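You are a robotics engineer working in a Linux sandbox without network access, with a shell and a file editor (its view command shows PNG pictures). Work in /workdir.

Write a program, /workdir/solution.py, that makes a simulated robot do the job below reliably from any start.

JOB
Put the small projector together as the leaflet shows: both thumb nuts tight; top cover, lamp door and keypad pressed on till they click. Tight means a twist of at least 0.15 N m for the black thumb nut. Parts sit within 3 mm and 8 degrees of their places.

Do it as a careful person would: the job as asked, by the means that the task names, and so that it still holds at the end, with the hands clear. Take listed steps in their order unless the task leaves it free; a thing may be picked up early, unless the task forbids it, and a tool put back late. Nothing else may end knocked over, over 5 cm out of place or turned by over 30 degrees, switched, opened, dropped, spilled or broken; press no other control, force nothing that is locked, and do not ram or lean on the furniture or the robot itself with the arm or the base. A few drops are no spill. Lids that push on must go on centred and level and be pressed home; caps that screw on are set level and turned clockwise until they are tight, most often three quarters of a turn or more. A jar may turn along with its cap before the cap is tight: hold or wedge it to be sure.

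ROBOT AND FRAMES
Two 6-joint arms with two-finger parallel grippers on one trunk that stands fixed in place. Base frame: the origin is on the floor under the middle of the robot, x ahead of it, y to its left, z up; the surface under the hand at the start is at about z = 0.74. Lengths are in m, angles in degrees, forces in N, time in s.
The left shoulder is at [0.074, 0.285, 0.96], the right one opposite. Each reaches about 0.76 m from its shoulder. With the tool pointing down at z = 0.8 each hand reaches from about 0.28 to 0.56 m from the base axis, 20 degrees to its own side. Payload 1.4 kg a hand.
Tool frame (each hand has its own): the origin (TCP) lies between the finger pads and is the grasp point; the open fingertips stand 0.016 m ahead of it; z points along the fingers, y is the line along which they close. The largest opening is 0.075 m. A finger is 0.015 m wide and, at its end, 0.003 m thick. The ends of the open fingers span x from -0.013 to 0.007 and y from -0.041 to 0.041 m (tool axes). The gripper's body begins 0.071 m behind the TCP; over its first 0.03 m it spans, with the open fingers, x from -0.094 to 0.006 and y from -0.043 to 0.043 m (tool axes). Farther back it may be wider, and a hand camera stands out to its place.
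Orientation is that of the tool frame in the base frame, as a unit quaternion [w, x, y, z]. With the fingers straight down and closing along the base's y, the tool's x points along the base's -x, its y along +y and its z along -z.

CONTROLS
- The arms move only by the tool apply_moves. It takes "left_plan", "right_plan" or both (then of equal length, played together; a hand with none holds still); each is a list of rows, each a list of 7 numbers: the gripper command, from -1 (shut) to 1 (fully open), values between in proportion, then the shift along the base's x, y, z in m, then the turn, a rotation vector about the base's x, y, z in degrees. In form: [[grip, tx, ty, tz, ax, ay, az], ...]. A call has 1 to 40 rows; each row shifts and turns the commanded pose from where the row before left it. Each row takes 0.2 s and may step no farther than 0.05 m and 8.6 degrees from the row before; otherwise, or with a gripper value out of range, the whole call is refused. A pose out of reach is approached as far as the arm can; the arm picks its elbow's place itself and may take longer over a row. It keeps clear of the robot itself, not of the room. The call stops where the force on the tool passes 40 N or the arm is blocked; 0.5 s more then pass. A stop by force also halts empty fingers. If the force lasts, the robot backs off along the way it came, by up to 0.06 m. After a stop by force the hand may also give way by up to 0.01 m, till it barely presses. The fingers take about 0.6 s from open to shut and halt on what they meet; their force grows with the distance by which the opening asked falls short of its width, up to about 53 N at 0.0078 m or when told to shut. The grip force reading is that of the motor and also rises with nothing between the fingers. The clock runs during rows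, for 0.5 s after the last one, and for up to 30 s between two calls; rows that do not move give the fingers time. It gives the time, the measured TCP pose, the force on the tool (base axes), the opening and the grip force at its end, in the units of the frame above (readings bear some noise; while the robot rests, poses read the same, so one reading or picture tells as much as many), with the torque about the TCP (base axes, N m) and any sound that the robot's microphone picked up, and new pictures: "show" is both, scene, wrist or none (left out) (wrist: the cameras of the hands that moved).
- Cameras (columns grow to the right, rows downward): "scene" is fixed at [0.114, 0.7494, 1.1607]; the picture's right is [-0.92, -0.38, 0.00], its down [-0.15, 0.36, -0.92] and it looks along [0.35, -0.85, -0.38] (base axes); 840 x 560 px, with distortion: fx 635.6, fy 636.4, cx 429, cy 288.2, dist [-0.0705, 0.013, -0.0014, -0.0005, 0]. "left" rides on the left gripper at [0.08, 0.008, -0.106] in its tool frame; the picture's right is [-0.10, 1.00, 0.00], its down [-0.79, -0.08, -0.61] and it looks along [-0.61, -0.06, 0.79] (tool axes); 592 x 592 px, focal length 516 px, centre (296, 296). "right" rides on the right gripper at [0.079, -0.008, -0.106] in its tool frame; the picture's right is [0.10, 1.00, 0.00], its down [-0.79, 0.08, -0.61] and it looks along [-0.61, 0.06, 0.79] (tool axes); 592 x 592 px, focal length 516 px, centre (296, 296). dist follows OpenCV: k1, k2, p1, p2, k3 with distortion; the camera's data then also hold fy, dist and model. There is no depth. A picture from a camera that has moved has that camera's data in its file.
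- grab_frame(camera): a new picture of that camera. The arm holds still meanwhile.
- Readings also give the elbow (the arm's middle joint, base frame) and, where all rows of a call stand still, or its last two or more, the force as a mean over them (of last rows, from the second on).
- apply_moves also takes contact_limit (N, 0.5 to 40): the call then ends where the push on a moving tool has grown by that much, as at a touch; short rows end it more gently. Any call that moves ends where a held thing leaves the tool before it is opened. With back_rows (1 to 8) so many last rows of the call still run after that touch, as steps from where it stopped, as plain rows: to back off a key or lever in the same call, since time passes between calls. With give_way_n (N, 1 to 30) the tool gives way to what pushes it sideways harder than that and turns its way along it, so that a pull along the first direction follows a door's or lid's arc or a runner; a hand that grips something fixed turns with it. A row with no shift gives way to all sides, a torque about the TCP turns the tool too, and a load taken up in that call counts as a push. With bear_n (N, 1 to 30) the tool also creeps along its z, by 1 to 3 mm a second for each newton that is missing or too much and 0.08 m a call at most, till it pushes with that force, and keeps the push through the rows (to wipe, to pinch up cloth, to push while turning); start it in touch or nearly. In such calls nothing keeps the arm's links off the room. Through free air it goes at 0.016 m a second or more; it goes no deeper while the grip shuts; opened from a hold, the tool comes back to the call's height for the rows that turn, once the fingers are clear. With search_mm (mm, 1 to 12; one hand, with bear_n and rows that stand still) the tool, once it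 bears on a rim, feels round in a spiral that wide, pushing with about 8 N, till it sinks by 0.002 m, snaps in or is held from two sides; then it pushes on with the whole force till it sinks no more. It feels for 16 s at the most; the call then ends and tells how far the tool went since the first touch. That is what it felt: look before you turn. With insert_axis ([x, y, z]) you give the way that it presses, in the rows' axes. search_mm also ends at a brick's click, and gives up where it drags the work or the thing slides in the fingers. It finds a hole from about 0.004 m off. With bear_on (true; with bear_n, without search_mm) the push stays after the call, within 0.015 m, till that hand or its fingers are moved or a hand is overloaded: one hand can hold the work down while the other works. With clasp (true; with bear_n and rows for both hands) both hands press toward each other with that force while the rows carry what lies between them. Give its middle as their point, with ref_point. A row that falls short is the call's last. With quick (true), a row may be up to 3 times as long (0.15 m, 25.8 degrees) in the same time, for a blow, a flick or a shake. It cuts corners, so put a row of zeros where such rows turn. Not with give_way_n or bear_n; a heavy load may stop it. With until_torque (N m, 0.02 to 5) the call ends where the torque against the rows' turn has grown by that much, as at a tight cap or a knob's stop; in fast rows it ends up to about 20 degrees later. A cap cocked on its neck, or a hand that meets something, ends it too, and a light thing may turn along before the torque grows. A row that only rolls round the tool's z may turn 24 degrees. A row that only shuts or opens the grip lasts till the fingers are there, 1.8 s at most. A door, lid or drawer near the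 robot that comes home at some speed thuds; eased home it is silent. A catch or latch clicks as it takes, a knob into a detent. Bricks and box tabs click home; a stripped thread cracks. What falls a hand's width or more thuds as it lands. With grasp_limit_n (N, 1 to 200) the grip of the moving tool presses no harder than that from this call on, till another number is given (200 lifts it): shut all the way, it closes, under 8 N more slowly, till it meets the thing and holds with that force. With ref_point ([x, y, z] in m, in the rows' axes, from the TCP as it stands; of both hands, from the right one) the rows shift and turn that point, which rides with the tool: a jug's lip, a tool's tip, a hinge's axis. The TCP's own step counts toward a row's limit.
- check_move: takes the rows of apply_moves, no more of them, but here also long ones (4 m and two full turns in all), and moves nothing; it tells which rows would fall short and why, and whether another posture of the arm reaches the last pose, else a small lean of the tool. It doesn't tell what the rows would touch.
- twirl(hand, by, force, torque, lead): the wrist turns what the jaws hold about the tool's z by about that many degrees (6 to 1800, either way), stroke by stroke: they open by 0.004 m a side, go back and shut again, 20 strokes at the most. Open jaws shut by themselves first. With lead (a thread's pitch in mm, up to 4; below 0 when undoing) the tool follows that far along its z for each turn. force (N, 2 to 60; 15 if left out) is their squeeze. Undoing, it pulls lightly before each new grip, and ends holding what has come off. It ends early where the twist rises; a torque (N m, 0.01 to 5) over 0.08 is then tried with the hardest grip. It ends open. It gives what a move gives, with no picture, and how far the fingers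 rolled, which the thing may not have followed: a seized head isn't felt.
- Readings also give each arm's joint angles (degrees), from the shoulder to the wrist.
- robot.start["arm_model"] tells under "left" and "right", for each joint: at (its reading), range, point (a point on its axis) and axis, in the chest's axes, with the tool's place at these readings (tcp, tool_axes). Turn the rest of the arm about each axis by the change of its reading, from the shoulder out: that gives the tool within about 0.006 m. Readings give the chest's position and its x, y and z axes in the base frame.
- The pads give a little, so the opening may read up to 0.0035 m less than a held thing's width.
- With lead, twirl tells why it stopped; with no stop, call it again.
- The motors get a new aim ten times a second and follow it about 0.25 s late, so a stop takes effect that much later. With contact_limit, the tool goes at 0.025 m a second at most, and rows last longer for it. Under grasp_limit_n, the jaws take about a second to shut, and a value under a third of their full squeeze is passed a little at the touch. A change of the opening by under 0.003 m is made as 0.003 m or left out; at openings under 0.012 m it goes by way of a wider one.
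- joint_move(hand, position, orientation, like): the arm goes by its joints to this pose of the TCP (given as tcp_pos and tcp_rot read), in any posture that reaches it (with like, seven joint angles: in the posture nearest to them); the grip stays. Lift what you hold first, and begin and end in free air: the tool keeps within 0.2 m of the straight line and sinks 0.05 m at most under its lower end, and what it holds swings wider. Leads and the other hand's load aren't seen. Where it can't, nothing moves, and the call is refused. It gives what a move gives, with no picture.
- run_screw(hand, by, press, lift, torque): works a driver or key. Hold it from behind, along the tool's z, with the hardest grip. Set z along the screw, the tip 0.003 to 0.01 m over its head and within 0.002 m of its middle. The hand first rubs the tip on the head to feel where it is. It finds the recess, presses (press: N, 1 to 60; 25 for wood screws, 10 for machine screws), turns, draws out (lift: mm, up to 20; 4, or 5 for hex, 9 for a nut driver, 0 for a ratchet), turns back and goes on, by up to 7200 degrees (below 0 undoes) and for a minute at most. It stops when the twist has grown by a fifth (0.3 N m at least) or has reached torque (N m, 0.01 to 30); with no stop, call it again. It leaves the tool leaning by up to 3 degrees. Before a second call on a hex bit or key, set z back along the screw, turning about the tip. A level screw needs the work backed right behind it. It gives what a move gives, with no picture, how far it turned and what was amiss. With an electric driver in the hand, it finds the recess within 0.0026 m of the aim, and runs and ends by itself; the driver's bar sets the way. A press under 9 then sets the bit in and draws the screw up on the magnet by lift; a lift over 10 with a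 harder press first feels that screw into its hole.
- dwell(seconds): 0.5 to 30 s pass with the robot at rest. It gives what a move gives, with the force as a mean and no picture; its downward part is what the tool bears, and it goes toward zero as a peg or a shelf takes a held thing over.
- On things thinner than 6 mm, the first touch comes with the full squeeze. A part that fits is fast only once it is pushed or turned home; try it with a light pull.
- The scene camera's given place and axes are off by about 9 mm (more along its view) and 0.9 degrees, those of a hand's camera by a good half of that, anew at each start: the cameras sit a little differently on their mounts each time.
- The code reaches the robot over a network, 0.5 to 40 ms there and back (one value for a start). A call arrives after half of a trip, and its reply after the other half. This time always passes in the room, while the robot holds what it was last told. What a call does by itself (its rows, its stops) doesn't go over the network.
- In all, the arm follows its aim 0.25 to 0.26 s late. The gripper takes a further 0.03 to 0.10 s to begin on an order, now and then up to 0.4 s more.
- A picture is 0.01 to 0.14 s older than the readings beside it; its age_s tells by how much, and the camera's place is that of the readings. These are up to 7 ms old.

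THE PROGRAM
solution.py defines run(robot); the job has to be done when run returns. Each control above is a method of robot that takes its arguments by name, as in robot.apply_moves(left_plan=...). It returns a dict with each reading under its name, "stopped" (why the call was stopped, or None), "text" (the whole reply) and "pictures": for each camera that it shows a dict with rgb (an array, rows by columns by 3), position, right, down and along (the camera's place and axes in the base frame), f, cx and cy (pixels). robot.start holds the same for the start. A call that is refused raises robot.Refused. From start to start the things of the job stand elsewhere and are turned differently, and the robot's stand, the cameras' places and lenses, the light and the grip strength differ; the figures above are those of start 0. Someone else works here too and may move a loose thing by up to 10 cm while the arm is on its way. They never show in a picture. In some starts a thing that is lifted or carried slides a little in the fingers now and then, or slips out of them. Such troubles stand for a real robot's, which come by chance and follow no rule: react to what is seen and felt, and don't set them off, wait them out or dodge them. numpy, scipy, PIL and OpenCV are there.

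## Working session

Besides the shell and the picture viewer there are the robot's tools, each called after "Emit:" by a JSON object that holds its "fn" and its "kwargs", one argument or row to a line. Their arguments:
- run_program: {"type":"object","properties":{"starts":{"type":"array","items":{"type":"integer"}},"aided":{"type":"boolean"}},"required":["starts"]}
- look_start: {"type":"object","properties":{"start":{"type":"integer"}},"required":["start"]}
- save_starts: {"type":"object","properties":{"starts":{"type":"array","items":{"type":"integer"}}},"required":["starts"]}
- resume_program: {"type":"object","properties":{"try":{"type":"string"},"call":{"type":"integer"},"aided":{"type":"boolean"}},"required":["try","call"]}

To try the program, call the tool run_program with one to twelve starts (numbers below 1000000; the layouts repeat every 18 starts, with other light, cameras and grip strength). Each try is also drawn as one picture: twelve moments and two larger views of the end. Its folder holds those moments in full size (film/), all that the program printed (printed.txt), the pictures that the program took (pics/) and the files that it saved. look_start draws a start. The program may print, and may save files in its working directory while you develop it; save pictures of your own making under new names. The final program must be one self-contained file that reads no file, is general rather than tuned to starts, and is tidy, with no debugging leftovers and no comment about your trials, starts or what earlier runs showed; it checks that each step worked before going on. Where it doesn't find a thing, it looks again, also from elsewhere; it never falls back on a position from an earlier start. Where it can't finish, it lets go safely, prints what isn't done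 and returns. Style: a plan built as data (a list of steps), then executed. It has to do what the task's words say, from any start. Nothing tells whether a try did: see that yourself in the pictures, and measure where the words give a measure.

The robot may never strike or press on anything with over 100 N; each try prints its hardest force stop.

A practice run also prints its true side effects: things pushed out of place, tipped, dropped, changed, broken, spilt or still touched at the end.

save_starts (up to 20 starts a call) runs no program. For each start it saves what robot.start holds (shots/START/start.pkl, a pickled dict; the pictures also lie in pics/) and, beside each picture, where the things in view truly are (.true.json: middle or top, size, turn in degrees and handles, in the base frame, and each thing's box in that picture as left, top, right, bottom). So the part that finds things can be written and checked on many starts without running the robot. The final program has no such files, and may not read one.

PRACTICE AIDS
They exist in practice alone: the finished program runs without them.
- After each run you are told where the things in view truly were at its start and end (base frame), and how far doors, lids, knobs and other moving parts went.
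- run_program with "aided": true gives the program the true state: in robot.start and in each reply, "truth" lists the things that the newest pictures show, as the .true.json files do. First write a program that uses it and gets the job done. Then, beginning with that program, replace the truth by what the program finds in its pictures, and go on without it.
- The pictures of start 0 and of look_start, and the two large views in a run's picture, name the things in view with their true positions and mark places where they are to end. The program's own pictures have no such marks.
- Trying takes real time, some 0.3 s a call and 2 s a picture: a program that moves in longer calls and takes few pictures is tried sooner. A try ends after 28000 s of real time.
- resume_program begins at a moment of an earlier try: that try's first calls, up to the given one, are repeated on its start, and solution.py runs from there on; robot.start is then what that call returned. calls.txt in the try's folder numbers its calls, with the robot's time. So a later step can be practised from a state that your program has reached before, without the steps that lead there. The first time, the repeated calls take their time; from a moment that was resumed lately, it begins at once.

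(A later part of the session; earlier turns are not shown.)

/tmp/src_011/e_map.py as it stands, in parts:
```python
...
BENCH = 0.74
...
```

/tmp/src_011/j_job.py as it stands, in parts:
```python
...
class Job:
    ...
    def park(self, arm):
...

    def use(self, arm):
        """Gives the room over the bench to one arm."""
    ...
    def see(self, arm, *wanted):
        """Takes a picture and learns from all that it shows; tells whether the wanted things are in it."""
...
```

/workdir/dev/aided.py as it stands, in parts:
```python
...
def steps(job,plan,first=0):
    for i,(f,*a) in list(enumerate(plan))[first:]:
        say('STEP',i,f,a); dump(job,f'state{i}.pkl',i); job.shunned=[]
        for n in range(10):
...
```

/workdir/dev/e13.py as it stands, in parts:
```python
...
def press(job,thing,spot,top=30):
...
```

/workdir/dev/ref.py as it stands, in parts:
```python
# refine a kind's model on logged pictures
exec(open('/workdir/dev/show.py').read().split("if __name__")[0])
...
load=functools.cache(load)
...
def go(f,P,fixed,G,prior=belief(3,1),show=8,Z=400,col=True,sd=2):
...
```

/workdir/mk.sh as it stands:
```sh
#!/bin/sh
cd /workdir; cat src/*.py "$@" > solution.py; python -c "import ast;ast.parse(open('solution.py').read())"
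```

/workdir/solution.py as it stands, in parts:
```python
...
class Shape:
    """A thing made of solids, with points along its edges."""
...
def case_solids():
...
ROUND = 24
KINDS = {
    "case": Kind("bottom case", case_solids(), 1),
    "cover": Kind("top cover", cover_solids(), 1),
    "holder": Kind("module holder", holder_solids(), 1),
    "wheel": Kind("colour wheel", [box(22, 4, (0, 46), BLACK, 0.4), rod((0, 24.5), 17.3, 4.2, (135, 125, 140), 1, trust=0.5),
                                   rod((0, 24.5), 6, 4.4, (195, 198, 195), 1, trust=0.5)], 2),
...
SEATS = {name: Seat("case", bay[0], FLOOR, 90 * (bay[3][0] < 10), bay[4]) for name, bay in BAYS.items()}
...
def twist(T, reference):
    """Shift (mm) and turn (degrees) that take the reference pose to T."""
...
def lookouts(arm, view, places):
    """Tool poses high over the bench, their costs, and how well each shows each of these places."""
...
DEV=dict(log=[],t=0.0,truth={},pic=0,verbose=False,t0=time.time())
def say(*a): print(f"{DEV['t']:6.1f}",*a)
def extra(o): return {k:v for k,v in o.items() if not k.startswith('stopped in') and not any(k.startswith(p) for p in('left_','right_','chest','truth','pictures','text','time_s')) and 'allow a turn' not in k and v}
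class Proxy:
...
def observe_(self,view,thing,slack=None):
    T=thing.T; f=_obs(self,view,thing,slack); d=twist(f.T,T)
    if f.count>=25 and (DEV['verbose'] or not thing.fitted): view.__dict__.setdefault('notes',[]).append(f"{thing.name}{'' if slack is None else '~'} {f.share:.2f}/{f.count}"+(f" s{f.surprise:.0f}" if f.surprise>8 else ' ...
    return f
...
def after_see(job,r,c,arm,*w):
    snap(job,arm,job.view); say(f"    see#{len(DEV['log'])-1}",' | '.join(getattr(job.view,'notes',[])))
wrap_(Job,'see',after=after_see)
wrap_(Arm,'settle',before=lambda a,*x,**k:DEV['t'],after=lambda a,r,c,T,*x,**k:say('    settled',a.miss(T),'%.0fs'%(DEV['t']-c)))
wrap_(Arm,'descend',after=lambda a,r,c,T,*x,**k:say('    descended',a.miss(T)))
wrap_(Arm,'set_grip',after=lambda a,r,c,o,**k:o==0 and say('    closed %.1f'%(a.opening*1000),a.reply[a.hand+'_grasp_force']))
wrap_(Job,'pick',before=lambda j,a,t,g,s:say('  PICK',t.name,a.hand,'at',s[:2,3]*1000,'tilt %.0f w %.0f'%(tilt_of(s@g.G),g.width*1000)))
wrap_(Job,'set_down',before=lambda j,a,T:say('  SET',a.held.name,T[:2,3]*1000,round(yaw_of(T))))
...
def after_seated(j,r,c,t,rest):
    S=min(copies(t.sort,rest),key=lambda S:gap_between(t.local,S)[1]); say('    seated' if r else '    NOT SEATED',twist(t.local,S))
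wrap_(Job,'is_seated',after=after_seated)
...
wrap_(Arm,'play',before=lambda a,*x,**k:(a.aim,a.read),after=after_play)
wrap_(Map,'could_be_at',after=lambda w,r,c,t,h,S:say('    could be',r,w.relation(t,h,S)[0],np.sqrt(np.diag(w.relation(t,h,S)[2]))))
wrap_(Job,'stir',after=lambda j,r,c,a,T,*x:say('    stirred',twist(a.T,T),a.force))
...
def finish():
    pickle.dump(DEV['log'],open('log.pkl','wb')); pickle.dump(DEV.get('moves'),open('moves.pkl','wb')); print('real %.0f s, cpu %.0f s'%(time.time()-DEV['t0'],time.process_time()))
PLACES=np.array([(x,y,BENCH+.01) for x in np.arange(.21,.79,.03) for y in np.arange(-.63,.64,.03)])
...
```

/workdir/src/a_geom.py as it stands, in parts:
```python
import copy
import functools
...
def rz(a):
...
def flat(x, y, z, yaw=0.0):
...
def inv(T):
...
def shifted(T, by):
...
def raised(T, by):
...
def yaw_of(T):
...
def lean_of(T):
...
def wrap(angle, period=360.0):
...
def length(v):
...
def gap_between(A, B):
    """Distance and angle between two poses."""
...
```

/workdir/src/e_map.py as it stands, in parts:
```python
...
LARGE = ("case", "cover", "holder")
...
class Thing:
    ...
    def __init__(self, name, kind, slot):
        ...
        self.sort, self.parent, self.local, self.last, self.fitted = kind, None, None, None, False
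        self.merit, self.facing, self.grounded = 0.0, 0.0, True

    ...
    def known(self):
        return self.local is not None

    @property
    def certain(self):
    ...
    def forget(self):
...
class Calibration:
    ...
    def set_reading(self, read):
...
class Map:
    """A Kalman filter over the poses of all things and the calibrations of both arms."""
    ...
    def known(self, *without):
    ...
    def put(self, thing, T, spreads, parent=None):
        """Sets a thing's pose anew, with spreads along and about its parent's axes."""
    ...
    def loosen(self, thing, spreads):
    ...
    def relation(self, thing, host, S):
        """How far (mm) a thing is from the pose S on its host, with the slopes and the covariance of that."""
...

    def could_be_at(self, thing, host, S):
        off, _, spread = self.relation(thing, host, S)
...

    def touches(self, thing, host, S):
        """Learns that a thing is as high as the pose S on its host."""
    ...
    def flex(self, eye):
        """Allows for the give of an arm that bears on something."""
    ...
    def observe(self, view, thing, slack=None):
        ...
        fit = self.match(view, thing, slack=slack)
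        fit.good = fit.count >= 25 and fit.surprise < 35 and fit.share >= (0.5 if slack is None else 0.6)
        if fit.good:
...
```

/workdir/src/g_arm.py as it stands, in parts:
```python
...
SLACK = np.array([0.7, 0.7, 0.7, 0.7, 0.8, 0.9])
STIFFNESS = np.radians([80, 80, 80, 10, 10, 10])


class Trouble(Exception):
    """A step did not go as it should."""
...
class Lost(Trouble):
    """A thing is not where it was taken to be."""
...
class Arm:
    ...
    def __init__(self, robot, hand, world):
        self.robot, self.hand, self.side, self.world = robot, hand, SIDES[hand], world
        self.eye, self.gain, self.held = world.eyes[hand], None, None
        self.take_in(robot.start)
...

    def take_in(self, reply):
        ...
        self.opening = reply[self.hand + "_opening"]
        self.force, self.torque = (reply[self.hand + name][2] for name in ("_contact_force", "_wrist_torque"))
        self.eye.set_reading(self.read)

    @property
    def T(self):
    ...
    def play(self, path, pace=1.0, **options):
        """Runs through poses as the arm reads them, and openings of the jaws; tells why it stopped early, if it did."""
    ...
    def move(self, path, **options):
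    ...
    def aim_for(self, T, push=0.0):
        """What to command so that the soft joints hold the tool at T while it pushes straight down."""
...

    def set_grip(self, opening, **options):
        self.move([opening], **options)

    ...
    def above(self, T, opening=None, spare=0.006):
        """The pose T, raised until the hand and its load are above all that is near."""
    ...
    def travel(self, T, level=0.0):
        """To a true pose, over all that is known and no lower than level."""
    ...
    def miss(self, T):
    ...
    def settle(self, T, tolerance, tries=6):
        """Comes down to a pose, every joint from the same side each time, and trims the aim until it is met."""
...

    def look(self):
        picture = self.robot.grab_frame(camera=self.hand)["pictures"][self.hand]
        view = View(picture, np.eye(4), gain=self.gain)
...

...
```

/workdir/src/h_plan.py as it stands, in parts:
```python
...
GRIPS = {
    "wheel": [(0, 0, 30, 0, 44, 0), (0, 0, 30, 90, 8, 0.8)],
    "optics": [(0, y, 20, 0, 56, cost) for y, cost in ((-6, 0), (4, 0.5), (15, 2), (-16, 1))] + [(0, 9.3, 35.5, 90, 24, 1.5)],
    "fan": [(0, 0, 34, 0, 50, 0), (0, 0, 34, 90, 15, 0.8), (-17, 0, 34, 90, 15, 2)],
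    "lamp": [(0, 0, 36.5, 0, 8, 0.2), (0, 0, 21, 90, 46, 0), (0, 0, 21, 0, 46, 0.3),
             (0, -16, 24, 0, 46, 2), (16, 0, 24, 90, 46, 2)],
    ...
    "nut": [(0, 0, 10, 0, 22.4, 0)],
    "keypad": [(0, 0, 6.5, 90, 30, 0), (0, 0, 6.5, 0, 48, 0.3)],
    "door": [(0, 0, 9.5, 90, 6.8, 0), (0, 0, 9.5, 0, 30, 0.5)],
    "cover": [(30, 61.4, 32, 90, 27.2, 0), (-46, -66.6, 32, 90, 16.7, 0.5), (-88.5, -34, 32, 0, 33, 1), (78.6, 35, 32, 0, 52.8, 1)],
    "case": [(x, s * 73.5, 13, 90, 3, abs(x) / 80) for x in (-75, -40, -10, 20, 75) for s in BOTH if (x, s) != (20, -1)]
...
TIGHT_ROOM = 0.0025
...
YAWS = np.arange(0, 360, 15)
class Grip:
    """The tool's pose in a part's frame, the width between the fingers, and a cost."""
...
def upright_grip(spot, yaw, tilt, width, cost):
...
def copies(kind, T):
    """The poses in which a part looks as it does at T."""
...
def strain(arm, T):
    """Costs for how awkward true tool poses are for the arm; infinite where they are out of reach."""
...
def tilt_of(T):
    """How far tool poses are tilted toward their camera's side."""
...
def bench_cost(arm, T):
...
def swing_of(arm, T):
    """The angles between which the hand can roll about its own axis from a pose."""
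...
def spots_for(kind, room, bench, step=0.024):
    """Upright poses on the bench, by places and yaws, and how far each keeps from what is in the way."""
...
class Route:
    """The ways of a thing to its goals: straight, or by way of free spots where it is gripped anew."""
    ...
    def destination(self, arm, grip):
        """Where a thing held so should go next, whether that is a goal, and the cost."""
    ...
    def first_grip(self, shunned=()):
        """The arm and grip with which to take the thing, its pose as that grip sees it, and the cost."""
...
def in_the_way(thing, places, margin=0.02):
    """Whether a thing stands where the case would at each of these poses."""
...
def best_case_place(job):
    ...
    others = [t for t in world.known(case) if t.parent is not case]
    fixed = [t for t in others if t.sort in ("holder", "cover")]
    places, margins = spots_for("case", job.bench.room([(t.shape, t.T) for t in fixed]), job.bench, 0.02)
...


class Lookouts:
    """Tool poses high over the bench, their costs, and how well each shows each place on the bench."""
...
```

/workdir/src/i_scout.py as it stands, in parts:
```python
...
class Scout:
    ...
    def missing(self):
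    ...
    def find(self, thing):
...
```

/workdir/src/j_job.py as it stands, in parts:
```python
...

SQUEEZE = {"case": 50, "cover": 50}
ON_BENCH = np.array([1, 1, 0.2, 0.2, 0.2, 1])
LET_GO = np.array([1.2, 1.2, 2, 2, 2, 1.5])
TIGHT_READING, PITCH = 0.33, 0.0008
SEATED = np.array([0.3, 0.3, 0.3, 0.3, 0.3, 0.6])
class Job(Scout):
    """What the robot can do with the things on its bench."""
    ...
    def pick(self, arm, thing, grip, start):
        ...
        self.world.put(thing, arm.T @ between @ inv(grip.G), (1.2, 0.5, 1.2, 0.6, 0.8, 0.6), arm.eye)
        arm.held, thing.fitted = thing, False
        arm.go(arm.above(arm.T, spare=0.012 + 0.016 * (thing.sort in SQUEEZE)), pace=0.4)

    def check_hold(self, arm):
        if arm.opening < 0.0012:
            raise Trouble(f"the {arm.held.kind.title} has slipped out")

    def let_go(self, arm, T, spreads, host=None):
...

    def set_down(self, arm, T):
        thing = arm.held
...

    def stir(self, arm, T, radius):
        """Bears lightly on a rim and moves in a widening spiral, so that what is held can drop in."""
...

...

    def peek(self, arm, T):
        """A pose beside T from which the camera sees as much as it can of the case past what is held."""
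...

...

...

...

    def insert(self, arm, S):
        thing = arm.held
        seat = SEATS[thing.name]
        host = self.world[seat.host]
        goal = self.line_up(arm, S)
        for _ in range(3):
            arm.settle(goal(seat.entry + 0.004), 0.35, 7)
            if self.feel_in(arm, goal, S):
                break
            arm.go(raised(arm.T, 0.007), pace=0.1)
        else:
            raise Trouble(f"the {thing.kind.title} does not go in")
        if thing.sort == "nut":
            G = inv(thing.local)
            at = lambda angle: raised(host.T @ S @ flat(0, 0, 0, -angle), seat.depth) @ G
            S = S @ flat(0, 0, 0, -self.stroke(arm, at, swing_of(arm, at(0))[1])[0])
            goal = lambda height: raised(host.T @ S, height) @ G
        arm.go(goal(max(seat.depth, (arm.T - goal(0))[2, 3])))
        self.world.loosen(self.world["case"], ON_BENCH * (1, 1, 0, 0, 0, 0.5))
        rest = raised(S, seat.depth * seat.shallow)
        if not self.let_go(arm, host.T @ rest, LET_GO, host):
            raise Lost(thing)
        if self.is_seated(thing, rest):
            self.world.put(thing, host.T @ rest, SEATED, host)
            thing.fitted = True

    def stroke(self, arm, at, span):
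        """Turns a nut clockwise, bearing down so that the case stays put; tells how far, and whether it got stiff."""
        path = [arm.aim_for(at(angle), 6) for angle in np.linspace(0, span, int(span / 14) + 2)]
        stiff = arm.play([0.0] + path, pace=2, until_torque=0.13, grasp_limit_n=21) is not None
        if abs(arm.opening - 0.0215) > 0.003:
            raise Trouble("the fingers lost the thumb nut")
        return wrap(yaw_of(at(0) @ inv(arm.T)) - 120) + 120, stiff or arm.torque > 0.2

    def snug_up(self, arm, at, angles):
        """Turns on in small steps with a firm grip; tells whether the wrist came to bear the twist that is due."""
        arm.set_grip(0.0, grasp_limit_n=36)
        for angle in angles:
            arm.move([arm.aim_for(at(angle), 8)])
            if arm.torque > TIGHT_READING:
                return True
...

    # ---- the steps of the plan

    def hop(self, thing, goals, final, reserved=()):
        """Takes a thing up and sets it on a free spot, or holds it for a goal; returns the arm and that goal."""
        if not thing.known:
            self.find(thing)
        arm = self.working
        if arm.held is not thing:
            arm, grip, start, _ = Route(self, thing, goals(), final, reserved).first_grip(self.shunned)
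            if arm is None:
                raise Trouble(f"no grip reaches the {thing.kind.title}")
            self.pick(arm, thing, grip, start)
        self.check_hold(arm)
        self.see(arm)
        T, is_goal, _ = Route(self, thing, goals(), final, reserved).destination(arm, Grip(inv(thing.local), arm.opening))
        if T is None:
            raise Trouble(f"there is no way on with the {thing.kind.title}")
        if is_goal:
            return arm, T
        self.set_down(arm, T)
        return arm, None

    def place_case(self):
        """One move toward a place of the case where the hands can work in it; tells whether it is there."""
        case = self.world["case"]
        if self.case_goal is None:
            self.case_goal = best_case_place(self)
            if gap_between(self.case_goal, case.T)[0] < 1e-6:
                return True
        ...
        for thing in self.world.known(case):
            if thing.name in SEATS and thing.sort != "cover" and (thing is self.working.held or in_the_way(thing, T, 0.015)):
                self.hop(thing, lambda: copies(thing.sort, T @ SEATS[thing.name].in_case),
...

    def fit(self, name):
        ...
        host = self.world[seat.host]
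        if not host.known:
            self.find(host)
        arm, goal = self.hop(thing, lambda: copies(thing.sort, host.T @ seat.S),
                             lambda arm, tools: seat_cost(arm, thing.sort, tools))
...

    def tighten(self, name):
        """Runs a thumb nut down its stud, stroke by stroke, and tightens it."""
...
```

```bash
cd /workdir
python - <<'E'
p='src/e_map.py'; s=open(p).read()
s=s.replace("self.merit, self.facing, self.grounded = 0.0, 0.0, True","self.merit, self.facing, self.grounded, self.fast = 0.0, 0.0, True, False")
s=s.replace('''        return self.local is not None

''','''        return self.local is not None and (not isinstance(self.parent, Thing) or self.parent.known)

''')
s=s.replace("fit.share >= (0.5 if slack is None else 0.6)","fit.share >= (0.5 if slack is None else 0.6) - 0.08 * (thing.parent is not None)")
open(p,'w').write(s)

p='src/g_arm.py'; s=open(p).read()
s=s.replace("self.eye, self.gain, self.held = world.eyes[hand], None, None","self.eye, self.gain, self.held, self.hold, self.heard = world.eyes[hand], None, None, None, \"\"")
s=s.replace('''        self.eye.set_reading(self.read)

    @property''','''        self.heard += str(reply.get("heard") or "")
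        self.eye.set_reading(self.read)

    @property''')
s=s.replace('''    def look(self):''','''    def push(self, T):
        """Bears down at a pose, harder and harder, till a catch is heard; tells whether one was."""
        for force in PUSHES:
            if "snap" in self.heard or self.play([self.aim_for(T, force)], pace=0.3):
                break
        self.play([self.aim_for(T)], pace=0.4)
        return "snap" in self.heard

    def look(self):''')
s=s.replace("STIFFNESS = np.radians([80, 80, 80, 10, 10, 10])\n","STIFFNESS = np.radians([80, 80, 80, 10, 10, 10])\nPUSHES = (8, 14, 19, 24, 29, 33, 36)\n")
open(p,'w').write(s)

p='src/h_plan.py'; s=open(p).read()
s=s.replace('"keypad": [(0, 0, 6.5, 90, 30, 0), (0, 0, 6.5, 0, 48, 0.3)]','"keypad": [(0, 0, 6.8, 90, 31, 0), (0, 0, 6.8, 0, 49, 0.3)]')
s=s.replace('"door": [(0, 0, 9.5, 90, 6.8, 0), (0, 0, 9.5, 0, 30, 0.5)]','"door": [(0, 0, 10.2, 90, 6.8, 0), (0, 0, 10.2, 0, 30.4, 0.5)]')
s=s.replace('[(30, 61.4, 32, 90, 27.2, 0), (-46, -66.6, 32, 90, 16.7, 0.5), (-88.5, -34, 32, 0, 33, 1), (78.6, 35, 32, 0, 52.8, 1)]','[(30, 61.5, 33, 90, 27, 0), (-46, -66.5, 33, 90, 17, 0.5), (-88.5, -34, 33, 0, 33, 1), (78.5, 35, 33, 0, 53, 1)]')
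s=s.replace('''fixed = [t for t in others if t.sort in ("holder", "cover")]''','''fixed = [t for t in others if t.sort in ("holder", "cover", "leaflet")]''')
open(p,'w').write(s)

p='src/j_job.py'; s=open(p).read()
s=s.replace('SQUEEZE = {"case": 50, "cover": 50}','SQUEEZE = {"case": 50, "cover": 50, "keypad": 45, "door": 45}')
s=s.replace("TIGHT_READING, PITCH = 0.33, 0.0008","STIFF, TIGHT, PITCH = 0.12, 0.25, 0.0008\nOFFSETS = [(0, 0), (0, 0), (1.1, 0), (-1.1, 0), (0, 1), (0, -1), (2, 0), (-2, 0)]")
s=s.replace("arm.held, thing.fitted = thing, False","arm.held, arm.hold, thing.fitted = thing, grip, False")
s=s.replace("0.016 * (thing.sort in SQUEEZE)","0.016 * (thing.sort in LARGE)")
s=s.replace('''            raise Trouble(f"the {arm.held.kind.title} has slipped out")
''','''            raise Lost(arm.held)

    def holding(self, thing):
        return next((arm for arm in self.arms.values() if arm.held is thing), None)
''')
old=s[s.index("    def stir("):s.index("    def peek(")]
s=s.replace(old,'''    def put_away(self, arm):
        """Sets what an arm holds on a free spot nearby."""
        thing = arm.held
        self.use(arm)
        room = self.bench.room([(t.shape, t.T) for t in self.world.known(thing)])
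        spots, margins = spots_for(thing.sort, room, self.bench)
        costs = bench_cost(arm, spots @ inv(thing.local)) + 5 * np.linalg.norm(spots[..., :3, 3] - arm.T[:3, 3], axis=-1)
        costs += np.where(margins > 0.008, 0.05 / np.maximum(margins, 0.008), np.inf)
        if not np.isfinite(costs.min(initial=np.inf)):
            raise Trouble(f"there is no room for the {thing.kind.title}")
        self.set_down(arm, spots[np.unravel_index(costs.argmin(), costs.shape)])

    def stir(self, arm, T, radius):
        """Bears lightly on a rim and moves in a widening spiral, so that what is held can drop in."""
        turns = np.arange(1, 25) / 8
        path = [shifted(T, rz(360 * t)[:, 0] * radius * (1 + t) / 4) for t in turns] + [T]
        arm.move([arm.aim_for(P, 2.5) for P in path], pace=0.2)

    def feel_in(self, arm, goal, S):
        """Lowers the held part past the rim that guides it; if it stays on the rim, learns from that."""
        thing, world = arm.held, self.world
        seat, host = SEATS[thing.name], world[SEATS[thing.name].host]
        first = max(seat.depth, seat.entry - 0.005)
        below_rim = lambda: (goal(seat.entry) - arm.T)[2, 3] > 0.0038 and length((goal(0) - arm.T)[:2, 3]) < 0.0045
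        arm.heard = ""
        arm.move([arm.aim_for(goal(seat.entry)), arm.aim_for(goal(first), 3)], pace=0.08)
        if not below_rim() or seat.shallow:
            self.stir(arm, goal(first), 0.006)
        if thing.sort == "cover":
            return True
        if seat.host == "cover":
            thing.fast = arm.push(goal(0))
            if thing.fast:
                return True
        elif below_rim() and not seat.shallow:
            arm.move([arm.aim_for(goal(seat.depth), 3)], pace=0.1)
            return True
        world.flex(arm.eye)
        world.loosen(world["case"], ON_BENCH * (1, 1, 0, 0, 0, 0.5))
        if self.see(arm, thing, host) and thing.sort == "nut" and world.could_be_at(thing, host, raised(S, seat.depth)):
            return True
        if seat.host == "case":
            world.touches(thing, host, raised(S, seat.entry))
        return False

''')
old=s[s.index("    def insert("):s.index("    # ---- the steps of the plan")]
s=s.replace(old,'''    def insert(self, arm, S):
        """Puts the held part into its place, which is S on its host, and lets go."""
        thing, world = arm.held, self.world
        seat = SEATS[thing.name]
        host, goal = world[seat.host], self.line_up(arm, S)
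        for offset in OFFSETS:
            aside = lambda height: goal(height) @ flat(*np.r_[offset, 0] / 1000)
            arm.settle(aside(seat.entry + 0.004), 0.35, 7)
            if self.feel_in(arm, aside, S):
                break
            arm.go(raised(arm.T, 0.007 + max(0.0, (goal(seat.entry) - arm.T)[2, 3])), pace=0.1)
            self.check_hold(arm)
            self.see(arm)
        else:
            raise Trouble(f"the {thing.kind.title} does not go in")
        if thing.sort == "nut":
            G = inv(thing.local)
            at = lambda angle: raised(host.T @ S @ flat(0, 0, 0, -angle), seat.depth) @ G
            S = S @ flat(0, 0, 0, -self.stroke(arm, at, swing_of(arm, at(0))[1])[0])
            goal = lambda height: raised(host.T @ S, height) @ G
        arm.go(goal(max(seat.depth, (arm.T - goal(0))[2, 3])))
        world.loosen(world["case"], ON_BENCH * (1, 1, 0, 0, 0, 0.5))
        rest = raised(S, seat.depth * seat.shallow)
        if not self.let_go(arm, host.T @ rest, LET_GO * (1 + (thing.sort == "cover")), host) and not thing.fast:
            raise Lost(thing)
        thing.fitted = thing.fast or self.is_seated(thing, rest)
        if thing.fitted and thing.sort != "cover":
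            world.put(thing, host.T @ rest, SEATED, host)
            world["case"].shape = Shape(case_solids(min(12, sum(t.fitted for t in world.known()))))

    def stroke(self, arm, at, span):
        """Turns a nut clockwise, bearing down so that the case stays put; tells how far, and whether it was stopped."""
        path = [arm.aim_for(at(angle), 6) for angle in np.linspace(0, span, int(span / 14) + 2)]
        stopped = arm.play([0.0] + path, pace=2, until_torque=STIFF, grasp_limit_n=21) is not None
        if abs(arm.opening - 0.0215) > 0.003:
            raise Trouble("the fingers lost the thumb nut")
        return wrap(yaw_of(at(0) @ inv(arm.T)) - 120) + 120, stopped

    def snug_up(self, arm, at, angles, idle):
        """Turns on in small steps with a firm grip; tells whether the twist came to be as much above idle as is due."""
        arm.set_grip(0.0, grasp_limit_n=36)
        for angle in angles:
            arm.move([arm.aim_for(at(angle), 8)])
            if arm.torque > idle + TIGHT:
                return True
        return False

    def is_seated(self, thing, rest):
        """Whether a part is seen in its place; the cover need only be near enough for its posts to guide it."""
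        middle, leeway = flat(*thing.kind.middle), 2 if thing.sort == "cover" else 1
        off = min((twist(thing.local @ middle, S @ middle) for S in copies(thing.sort, rest)), key=lambda off: abs(off[5]))
        return (length(off[:2]) < 2 * leeway and off[2] < 2 * leeway ** 2 and length(off[3:5]) < 3 + leeway
                and (abs(off[5]) < 4 or thing.kind.symmetry == ROUND))

    def recover(self, lost=None):
        """After trouble: rises with what is held, or lets go of what is not, so that the work can go on."""
        arm = self.working
        if arm is not None and arm.held is not None and (arm.opening < 0.0012 or arm.grip > 0):
            lost, arm.held = arm.held, None
        if lost is not None:
            lost.forget()
        if arm is None:
            return
        if arm.held is not None:
            arm.go(arm.above(arm.T, spare=0.015), pace=0.3)
            return
        if arm.grip == 0:
            arm.set_grip(max(0.0125, arm.opening + 2 * TIGHT_ROOM))
        self.withdraw(arm)

''')
old=s[s.index("    def hop("):s.index("    def place_case(")]
s=s.replace(old,'''    def hop(self, thing, goals, final, reserved=()):
        """Takes a thing up and sets it on a free spot, or holds it for a goal; returns the arm and that goal."""
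        for arm in self.arms.values():
            if arm.held not in (None, thing):
                self.put_away(arm)
        if not thing.certain:
            self.find(thing)
        arm = self.holding(thing)
        if arm is None:
            arm, grip, start, _ = Route(self, thing, goals(), final, reserved).first_grip(self.shunned)
            if arm is None:
                raise Trouble(f"no grip reaches the {thing.kind.title}")
            self.pick(arm, thing, grip, start)
        self.use(arm)
        self.check_hold(arm)
        self.see(arm)
        distance, angle = gap_between(arm.hold.G, inv(thing.local))
        grip = arm.hold if distance < 0.003 + 0.004 * (thing.sort in LARGE) and angle < 5 else Grip(inv(thing.local), arm.hold.width)
        T, is_goal, _ = Route(self, thing, goals(), final, reserved).destination(arm, grip)
        if T is None:
            self.put_away(arm)
        elif not is_goal:
            self.set_down(arm, T)
        return arm, T if is_goal else None

''')
s=s.replace('''        case = self.world["case"]
        if self.case_goal is None:''','''        case = self.world["case"]
        if not case.certain:
            self.find(case)
        if self.case_goal is None:''')
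s=s.replace("(thing is self.working.held or in_the_way(thing, T, 0.015))","(self.holding(thing) or in_the_way(thing, T, 0.015))")
s=s.replace('''        if not host.known:
            self.find(host)
''','''        if not self.world["case"].known:
            self.find(self.world["case"])
''')
old=s[s.index("    def tighten("):]
s=s.replace(old,'''    def press(self, name):
        """Presses a part home with the shut fingertips, unless it has clicked already; tells whether it has."""
        thing, seat = self.world[name], SEATS[name]
        if thing.fast or not thing.fitted and not self.fit(name):
            return thing.fast
        grips = [upright_grip((0, 0, thing.shape.high[2] * 1000), yaw, tilt, 0, 0) for yaw in YAWS for tilt in (0, 10, 20, 30)]
        _, arm, G = min(((strain(arm, thing.T @ grip.G) + (tilt_of(grip.G) / 15) ** 2 + 0.5 * (arm is not self.working), arm, grip.G)
                         for arm in self.arms.values() for grip in grips), key=lambda option: option[0])
        self.use(arm)
        arm.travel(arm.above(thing.T @ G, spare=0.03))
        self.see(arm, thing)
        arm.grip = 0.0
        arm.settle(raised(thing.T @ G, 0.008), 1.5, 2)
        arm.heard = ""
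        thing.fitted = thing.fast = arm.push(thing.T @ G)
        self.withdraw(arm)
        self.world.loosen(self.world["case"], ON_BENCH * (1.5, 1.5, 0, 0, 0, 1))
        if thing.fast:
            self.world.put(thing, thing.parent.T @ seat.S, SEATED, thing.parent)
        else:
            self.world.loosen(thing, LET_GO)
        self.see(arm, thing)
        return thing.fast

    def tighten(self, name):
        """Runs a thumb nut down its stud, stroke by stroke, and tightens it; tells whether it is tight."""
        nut, case, seat = self.world[name], self.world["case"], SEATS[name]
        if not (nut.fitted and case.known or self.fit(name)):
            return False
        G, options = upright_grip(GRIPS["nut"][0][:3], 0, 0, 0, 0).G, []
        for arm in self.arms.values():
            for S in copies("nut", seat.S)[::2]:
                first, last = swing_of(arm, case.T @ S @ G)
                options.append((last - first + 40 * (arm is self.working), arm, S @ flat(0, 0, 0, -first), last - first))
        _, arm, S, span = max(options, key=lambda option: option[0])
        if span < 30:
            raise Trouble("no hand can turn at the stud")
        at = lambda angle: raised(case.T @ S @ flat(0, 0, 0, -angle), (nut.local - S)[2, 3]) @ G
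        self.use(arm)
        arm.grip, idle = 0.04, [0.08]
        arm.travel(arm.above(at(0)))
        for _ in range(int(3400 / span) + 2):
            self.world.loosen(case, ON_BENCH * (1.5, 1.5, 0, 0, 0, 1))
            if not self.see(arm, case):
                raise Lost(case)
            arm.settle(at(0), 1.8, 3)
            angle, stopped = self.stroke(arm, at, span)
            if stopped or arm.torque > np.median(idle) + STIFF:
                nut.fast = self.snug_up(arm, at, np.arange(angle + 1, min(angle + 30, span + 10), 2), np.median(idle))
            else:
                idle.append(arm.torque)
            nut.local[2, 3] = max(seat.S[2, 3], nut.local[2, 3] - PITCH * angle / 360 - nut.fast)
            arm.move([arm.aim_for(at(wrap(yaw_of(at(0) @ inv(arm.T)) - 120) + 120)), 0.04])
            if nut.fast:
                self.withdraw(arm)
                return True
            arm.move([arm.aim_for(raised(at(back), 0.003)) for back in np.linspace(angle, 0, int(angle / 22) + 2)], pace=3)
        raise Trouble("the thumb nut does not get tight")

    def stand_clear(self):
        """Sets down whatever is still held and takes both hands away from the work."""
        for arm in self.arms.values():
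            if arm.held is not None:
                self.put_away(arm)
        if self.working is not None:
            self.park(self.working)
        return True
''')
open(p,'w').write(s)
E
cat > src/k_run.py <<'E'


# ---------------------------------------------------------------- the plan

Step = collections.namedtuple("Step", "words action parts")
ATTEMPTS = 14

PLAN = [
    Step("find all the parts", Job.survey, ()),
    Step("set the bottom case where the hands can work in it", Job.place_case, ()),
    Step("fit the colour wheel", Job.fit, ("wheel",)),
    Step("fit the optical unit", Job.fit, ("optics",)),
    Step("fit the exhaust fan", Job.fit, ("fan",)),
    Step("fit the lamp", Job.fit, ("lamp",)),
    Step("fit the blower", Job.fit, ("blower",)),
    Step("fit the ballast card", Job.fit, ("ballast",)),
    Step("fit the mains board", Job.fit, ("mains",)),
    Step("fit the filter", Job.fit, ("filter",)),
    Step("fit the loudspeaker", Job.fit, ("speaker",)),
    Step("put on the first spacer", Job.fit, ("spacer 1",)),
    Step("put on the second spacer", Job.fit, ("spacer 2",)),
    Step("put on the video board", Job.fit, ("video",)),
    Step("put on the first thumb nut", Job.fit, ("nut 1",)),
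    Step("tighten the first thumb nut", Job.tighten, ("nut 1",)),
    Step("put on the second thumb nut", Job.fit, ("nut 2",)),
    Step("tighten the second thumb nut", Job.tighten, ("nut 2",)),
    Step("put on the top cover", Job.fit, ("cover",)),
    Step("press the top cover home", Job.press, ("cover",)),
    Step("press in the keypad", Job.press, ("keypad",)),
    Step("press on the lamp door", Job.press, ("door",)),
]
LAST_STEP = Step("take the hands clear", Job.stand_clear, ())


def carry_out(job, step):
    """Works at a step till it is seen to be done; returns why it is not, if so."""
    job.shunned, why, trouble = [], "it did not come right", None
    for _ in range(ATTEMPTS):
        try:
            if trouble is not None:
                job.recover(getattr(trouble, "thing", None))
            trouble = None
            if step.action(job, *step.parts):
                return None
        except (Trouble, job.robot.Refused) as error:
            why, trouble = str(error), error
        except Impossible as error:
            return str(error)
    return why


def run(robot):
    job = Job(robot)
    for index, step in enumerate(PLAN):
        why = carry_out(job, step)
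        if why:
            print(f"Could not {step.words}: {why}.")
            print("Not done:", "; ".join(step.words for step in PLAN[index:]))
            break
    else:
        print("The projector is put together.")
    why = carry_out(job, LAST_STEP)
    if why:
        print(f"Could not {LAST_STEP.words}: {why}.")
E
sed -i 's/^import copy$/import collections\nimport copy/' src/a_geom.py; grep -c itertools src/*.py; sed -i '/^import itertools/d' src/a_geom.py
cat > dev/trace.py <<'E'

# ======== development instrumentation
import pickle,time,traceback,os,io,zlib,sys
np.set_printoptions(precision=1,suppress=True,linewidth=200)
DEV=dict(log=[],t=0.0,truth={},verbose=False,t0=time.time(),out=None,brief=[],n=0,step=0)
def say(*a):
    if DEV['out'] is None: DEV['out']=open('trace.txt','w')
    print(f"{DEV['t']:6.1f}",*a,file=DEV['out'],flush=True)
def extra(o): return {k:v for k,v in o.items() if not k.startswith('stopped in') and not any(k.startswith(p) for p in('left_','right_','chest','truth','pictures','text','time_s')) and 'allow a turn' not in k and v}
class Proxy:
    def __init__(s,r): s._r=r; s.start=r.start; s.Refused=r.Refused
    def __getattr__(s,n):
        f=getattr(s._r,n)
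        def call(**k):
            o=f(**k); DEV['t']=o.get('time_s',DEV['t']); DEV['n']+=1
            if n=='grab_frame': DEV['truth']=o.get('truth')
            elif extra(o): say('      !',n,{a:b for a,b in k.items() if 'plan' not in a},extra(o))
            return o
        return call
def wrap_(cls,name,before=None,after=None):
    f=getattr(cls,name)
    def g(self,*a,**k):
        c=before(self,*a,**k) if before else None
        r=f(self,*a,**k)
        if after: after(self,r,c,*a,**k)
        return r
    setattr(cls,name,g)
_obs=Map.observe
def observe_(self,view,thing,slack=None):
    T=thing.T; f=_obs(self,view,thing,slack); d=twist(f.T,T)
    if f.count>=25 and (DEV['verbose'] or not thing.fitted or thing.sort in('nut','cover')): view.__dict__.setdefault('notes',[]).append(f"{thing.name}{'' if slack is None else '~'} {f.share:.2f}/{f.count}"+(f" s{f.surprise:.0f}" if f.surprise>8 else '')+(f" d{length(d[:3]):.1f},{length(d[3:]):.1f}")+('' if f.good else ' REJ'))
    return f
Map.observe=observe_
def snap(job,arm,view):
    DEV['log'].append(dict(t=DEV['t'],hand=arm.hand,jpg=cv2.imencode('.jpg',np.clip(view.raw,0,255).astype(np.uint8),[1,94])[1],f=view.f,centre=view.centre,cam=view.camera,tool=arm.T,read=view.read,opening=arm.opening,things={t.name:t.T for t in job.world.known()},truth=DEV['truth'],held=arm.held and arm.held.name,parts=sum(t.fitted for t in job.world.known())))
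def after_see(job,r,c,arm,*w):
    snap(job,arm,job.view); say(f"    see#{len(DEV['log'])-1}",' | '.join(getattr(job.view,'notes',[])))
wrap_(Scout,'see',after=after_see)
def after_scan(job,r,c,arm):
    snap(job,arm,job.view); say(f"    scan#{len(DEV['log'])-1}",arm.hand,' '.join(f'{t.name}:{t.merit:.1f}' for t in r),'| missing',len(job.missing()))
wrap_(Scout,'scan',after=after_scan)
def note(x): DEV['brief'].append(x)
wrap_(Scout,'find',before=lambda j,t:(say('  FIND',t.name),note('F')))
wrap_(Scout,'chart',after=lambda j,r,c,v:(say('  CHART',[t.name for t in j.missing()],{t.name:(*(t.T[:3,3]*1000).round().astype(int).tolist(),round(yaw_of(t.T)),round(lean_of(t.T))) for t in j.world.known()}),note(f'{len(v)}v')))
wrap_(Arm,'settle',before=lambda a,*x,**k:DEV['t'],after=lambda a,r,c,T,*x,**k:say('    settled',a.miss(T),'%.0fs'%(DEV['t']-c)))
wrap_(Arm,'descend',after=lambda a,r,c,T,*x,**k:say('    descended',a.miss(T)))
wrap_(Arm,'push',after=lambda a,r,c,T:say('    pushed',r,twist(a.T,T)))
wrap_(Arm,'set_grip',after=lambda a,r,c,o,**k:o==0 and say('    closed %.1f'%(a.opening*1000),a.reply[a.hand+'_grasp_force']))
wrap_(Job,'pick',before=lambda j,a,t,g,s:say('  PICK',t.name,a.hand,'at',s[:2,3]*1000,'tilt %.0f w %.0f'%(tilt_of(s@g.G),g.width*1000)))
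wrap_(Job,'set_down',before=lambda j,a,T:(say('  SET',a.held.name,T[:2,3]*1000,round(yaw_of(T))),note('h')))
wrap_(Job,'insert',before=lambda j,a,S:say('  INSERT',a.held.name,a.hand,'tilt %.0f'%tilt_of(S@inv(a.held.local))))
wrap_(Job,'feel_in',after=lambda j,r,c,a,goal,*e:(say('    felt',r,twist(a.T,goal(0)),a.reply[a.hand+'_contact_force']),r or note('x')))
def after_seated(j,r,c,t,rest):
    S=min(copies(t.sort,rest),key=lambda S:gap_between(t.local,S)[1]); say('    seated' if r else '    NOT SEATED',twist(t.local,S)); r or note('N')
wrap_(Job,'is_seated',after=after_seated)
def after_play(a,r,c,path,*x,**k): DEV.setdefault('moves',[]).append(dict(t=DEV['t'],side=a.side,before=c,aim=a.aim,read=a.read,F=a.reply[a.hand+'_contact_force'],M=a.reply[a.hand+'_wrist_torque'],why=r,held=a.held and a.held.name,opening=a.opening))
wrap_(Arm,'play',before=lambda a,*x,**k:(a.aim,a.read),after=after_play)
wrap_(Map,'could_be_at',after=lambda w,r,c,t,h,S:say('    could be',r,w.relation(t,h,S)[0],np.sqrt(np.diag(w.relation(t,h,S)[2]))))
wrap_(Job,'stir',before=lambda j,a,T,*x:twist(a.T,T)[:3],after=lambda j,r,c,a,T,*x:(say('    stirred',c,'->',twist(a.T,T),a.force),note('s')))
wrap_(Job,'stroke',after=lambda j,r,c,a,at,*x:say('    stroke',round(r[0]),r[1],twist(a.T,at(r[0])),a.force,a.torque,'%.1f'%(a.opening*1000)))
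wrap_(Job,'snug_up',after=lambda j,r,c,a,*x:say('    snug',r,a.torque,x[-1]))
def before_recover(j,*a):
    say('  RECOVER',a and a[0] and a[0].name); note('T')
wrap_(Job,'recover',before=before_recover)
_ti=Trouble.__init__
def ti_(s,*a): _ti(s,*a); say('  TROUBLE',*a)
Trouble.__init__=ti_
SHARED={**{id(k):('kind',n) for n,k in KINDS.items()},**{id(k.shape):('shape',n) for n,k in KINDS.items()}}
class Pk(pickle.Pickler):
    def persistent_id(s,o):
        if isinstance(o,Proxy): return ('robot',0)
        if isinstance(o,type) and globals().get(o.__name__) is o and o is not Rotation: return ('cls',o.__name__)
        return SHARED.get(id(o))
def dump(job,i):
    j=copy.copy(job); j.view=j.fits=None; j.lookouts={a:l.view for a,l in job.lookouts.items()}; j.bench=copy.copy(job.bench); j.bench.points=j.bench.ground=None
    c=job.world['case']; sh,c.shape=c.shape,None; b=io.BytesIO(); Pk(b).dump(j); c.shape=sh
    pickle.dump(dict(step=i,t=DEV['t'],job=zlib.compress(b.getvalue())),open(f'state{i}.pkl','wb'))
def restore(robot,blob):
    d=pickle.loads(blob)
    class Up(pickle.Unpickler):
        def persistent_load(s,p): return robot if p[0]=='robot' else globals()[p[1]] if p[0]=='cls' else KINDS[p[1]] if p[0]=='kind' else KINDS[p[1]].shape
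    j=Up(io.BytesIO(zlib.decompress(d['job']))).load(); b=j.bench; DEV['t']=d['t']
    b.points=b.CORNER+np.moveaxis(np.indices(b.SIZE),0,-1)*b.CELL; b.ground=np.dstack([b.points,np.full(b.SIZE,BENCH)]).reshape(-1,3)
    j.lookouts={a:Lookouts(a,v,b.places) for a,v in j.lookouts.items()}
    j.world['case'].shape=Shape(case_solids(min(12,sum(t.fitted for t in j.world.known()))))
    return j,d['step']
def save_logs():
    pickle.dump(DEV['log'],open('log.pkl','wb')); pickle.dump(DEV.get('moves'),open('moves.pkl','wb'))
_carry=carry_out
def carry_out(job,step):
    i=PLAN.index(step) if step in PLAN else 99
    if i>DEV.get('stop',99) and i<99: return 'stopped for the test'
    say('STEP',i,step.words,'call',DEV['n']); DEV['step']=i; note(f' {i}:')
    if 0<i<99: dump(job,i)
    return _carry(job,step)
_run=run
def run(robot):
    global Job
    robot=Proxy(robot)
    try:
        if 'BLOB' in globals():
            job,first=restore(robot,BLOB)
            if 'patch' in globals(): patch(job)
            for step in PLAN[first:]:
                why=carry_out(job,step)
                if why: print('FAILED',step.words,why); break
            carry_out(job,LAST_STEP)
        else: _run(robot)
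    except Exception: traceback.print_exc(file=sys.stdout); say(traceback.format_exc())
    finally:
        save_logs(); import re; print(re.sub(r' \d+:(?= |$)','',''.join(DEV['brief'])),'| step',DEV['step'],'real %.0f cpu %.0f'%(time.time()-DEV['t0'],time.process_time()))
E
./mk.sh dev/trace.py; python -m pyflakes solution.py 2>/dev/null | head; python -c "exec(open('solution.py').read()); print('ok')"
```

```text
src/a_geom.py:1
src/b_solids.py:0
src/c_parts.py:0
src/d_fit.py:0
src/e_find.py:0
src/e_map.py:0
src/f_room.py:0
src/g_arm.py:0
src/h_plan.py:0
src/i_scout.py:0
src/j_job.py:0
src/k_run.py:0
ok
```

```bash
cd /workdir; python - <<'E'
p='src/j_job.py'; s=open(p).read()
s=s.replace('''        if thing.fast or not thing.fitted and not self.fit(name):
            return thing.fast
''','''        if not (thing.fitted or self.fit(name)) or thing.fast:
            return thing.fast
''')
open(p,'w').write(s)
p='src/k_run.py'; s=open(p).read()
s=s.replace('''    Step("press in the keypad", Job.press, ("keypad",)),
    Step("press on the lamp door", Job.press, ("door",)),
''','''    Step("put in the keypad", Job.fit, ("keypad",)),
    Step("press the keypad home", Job.press, ("keypad",)),
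    Step("put on the lamp door", Job.fit, ("door",)),
    Step("press the lamp door home", Job.press, ("door",)),
''')
open(p,'w').write(s)
E
./mk.sh dev/trace.py
```

```text
(no output)
```

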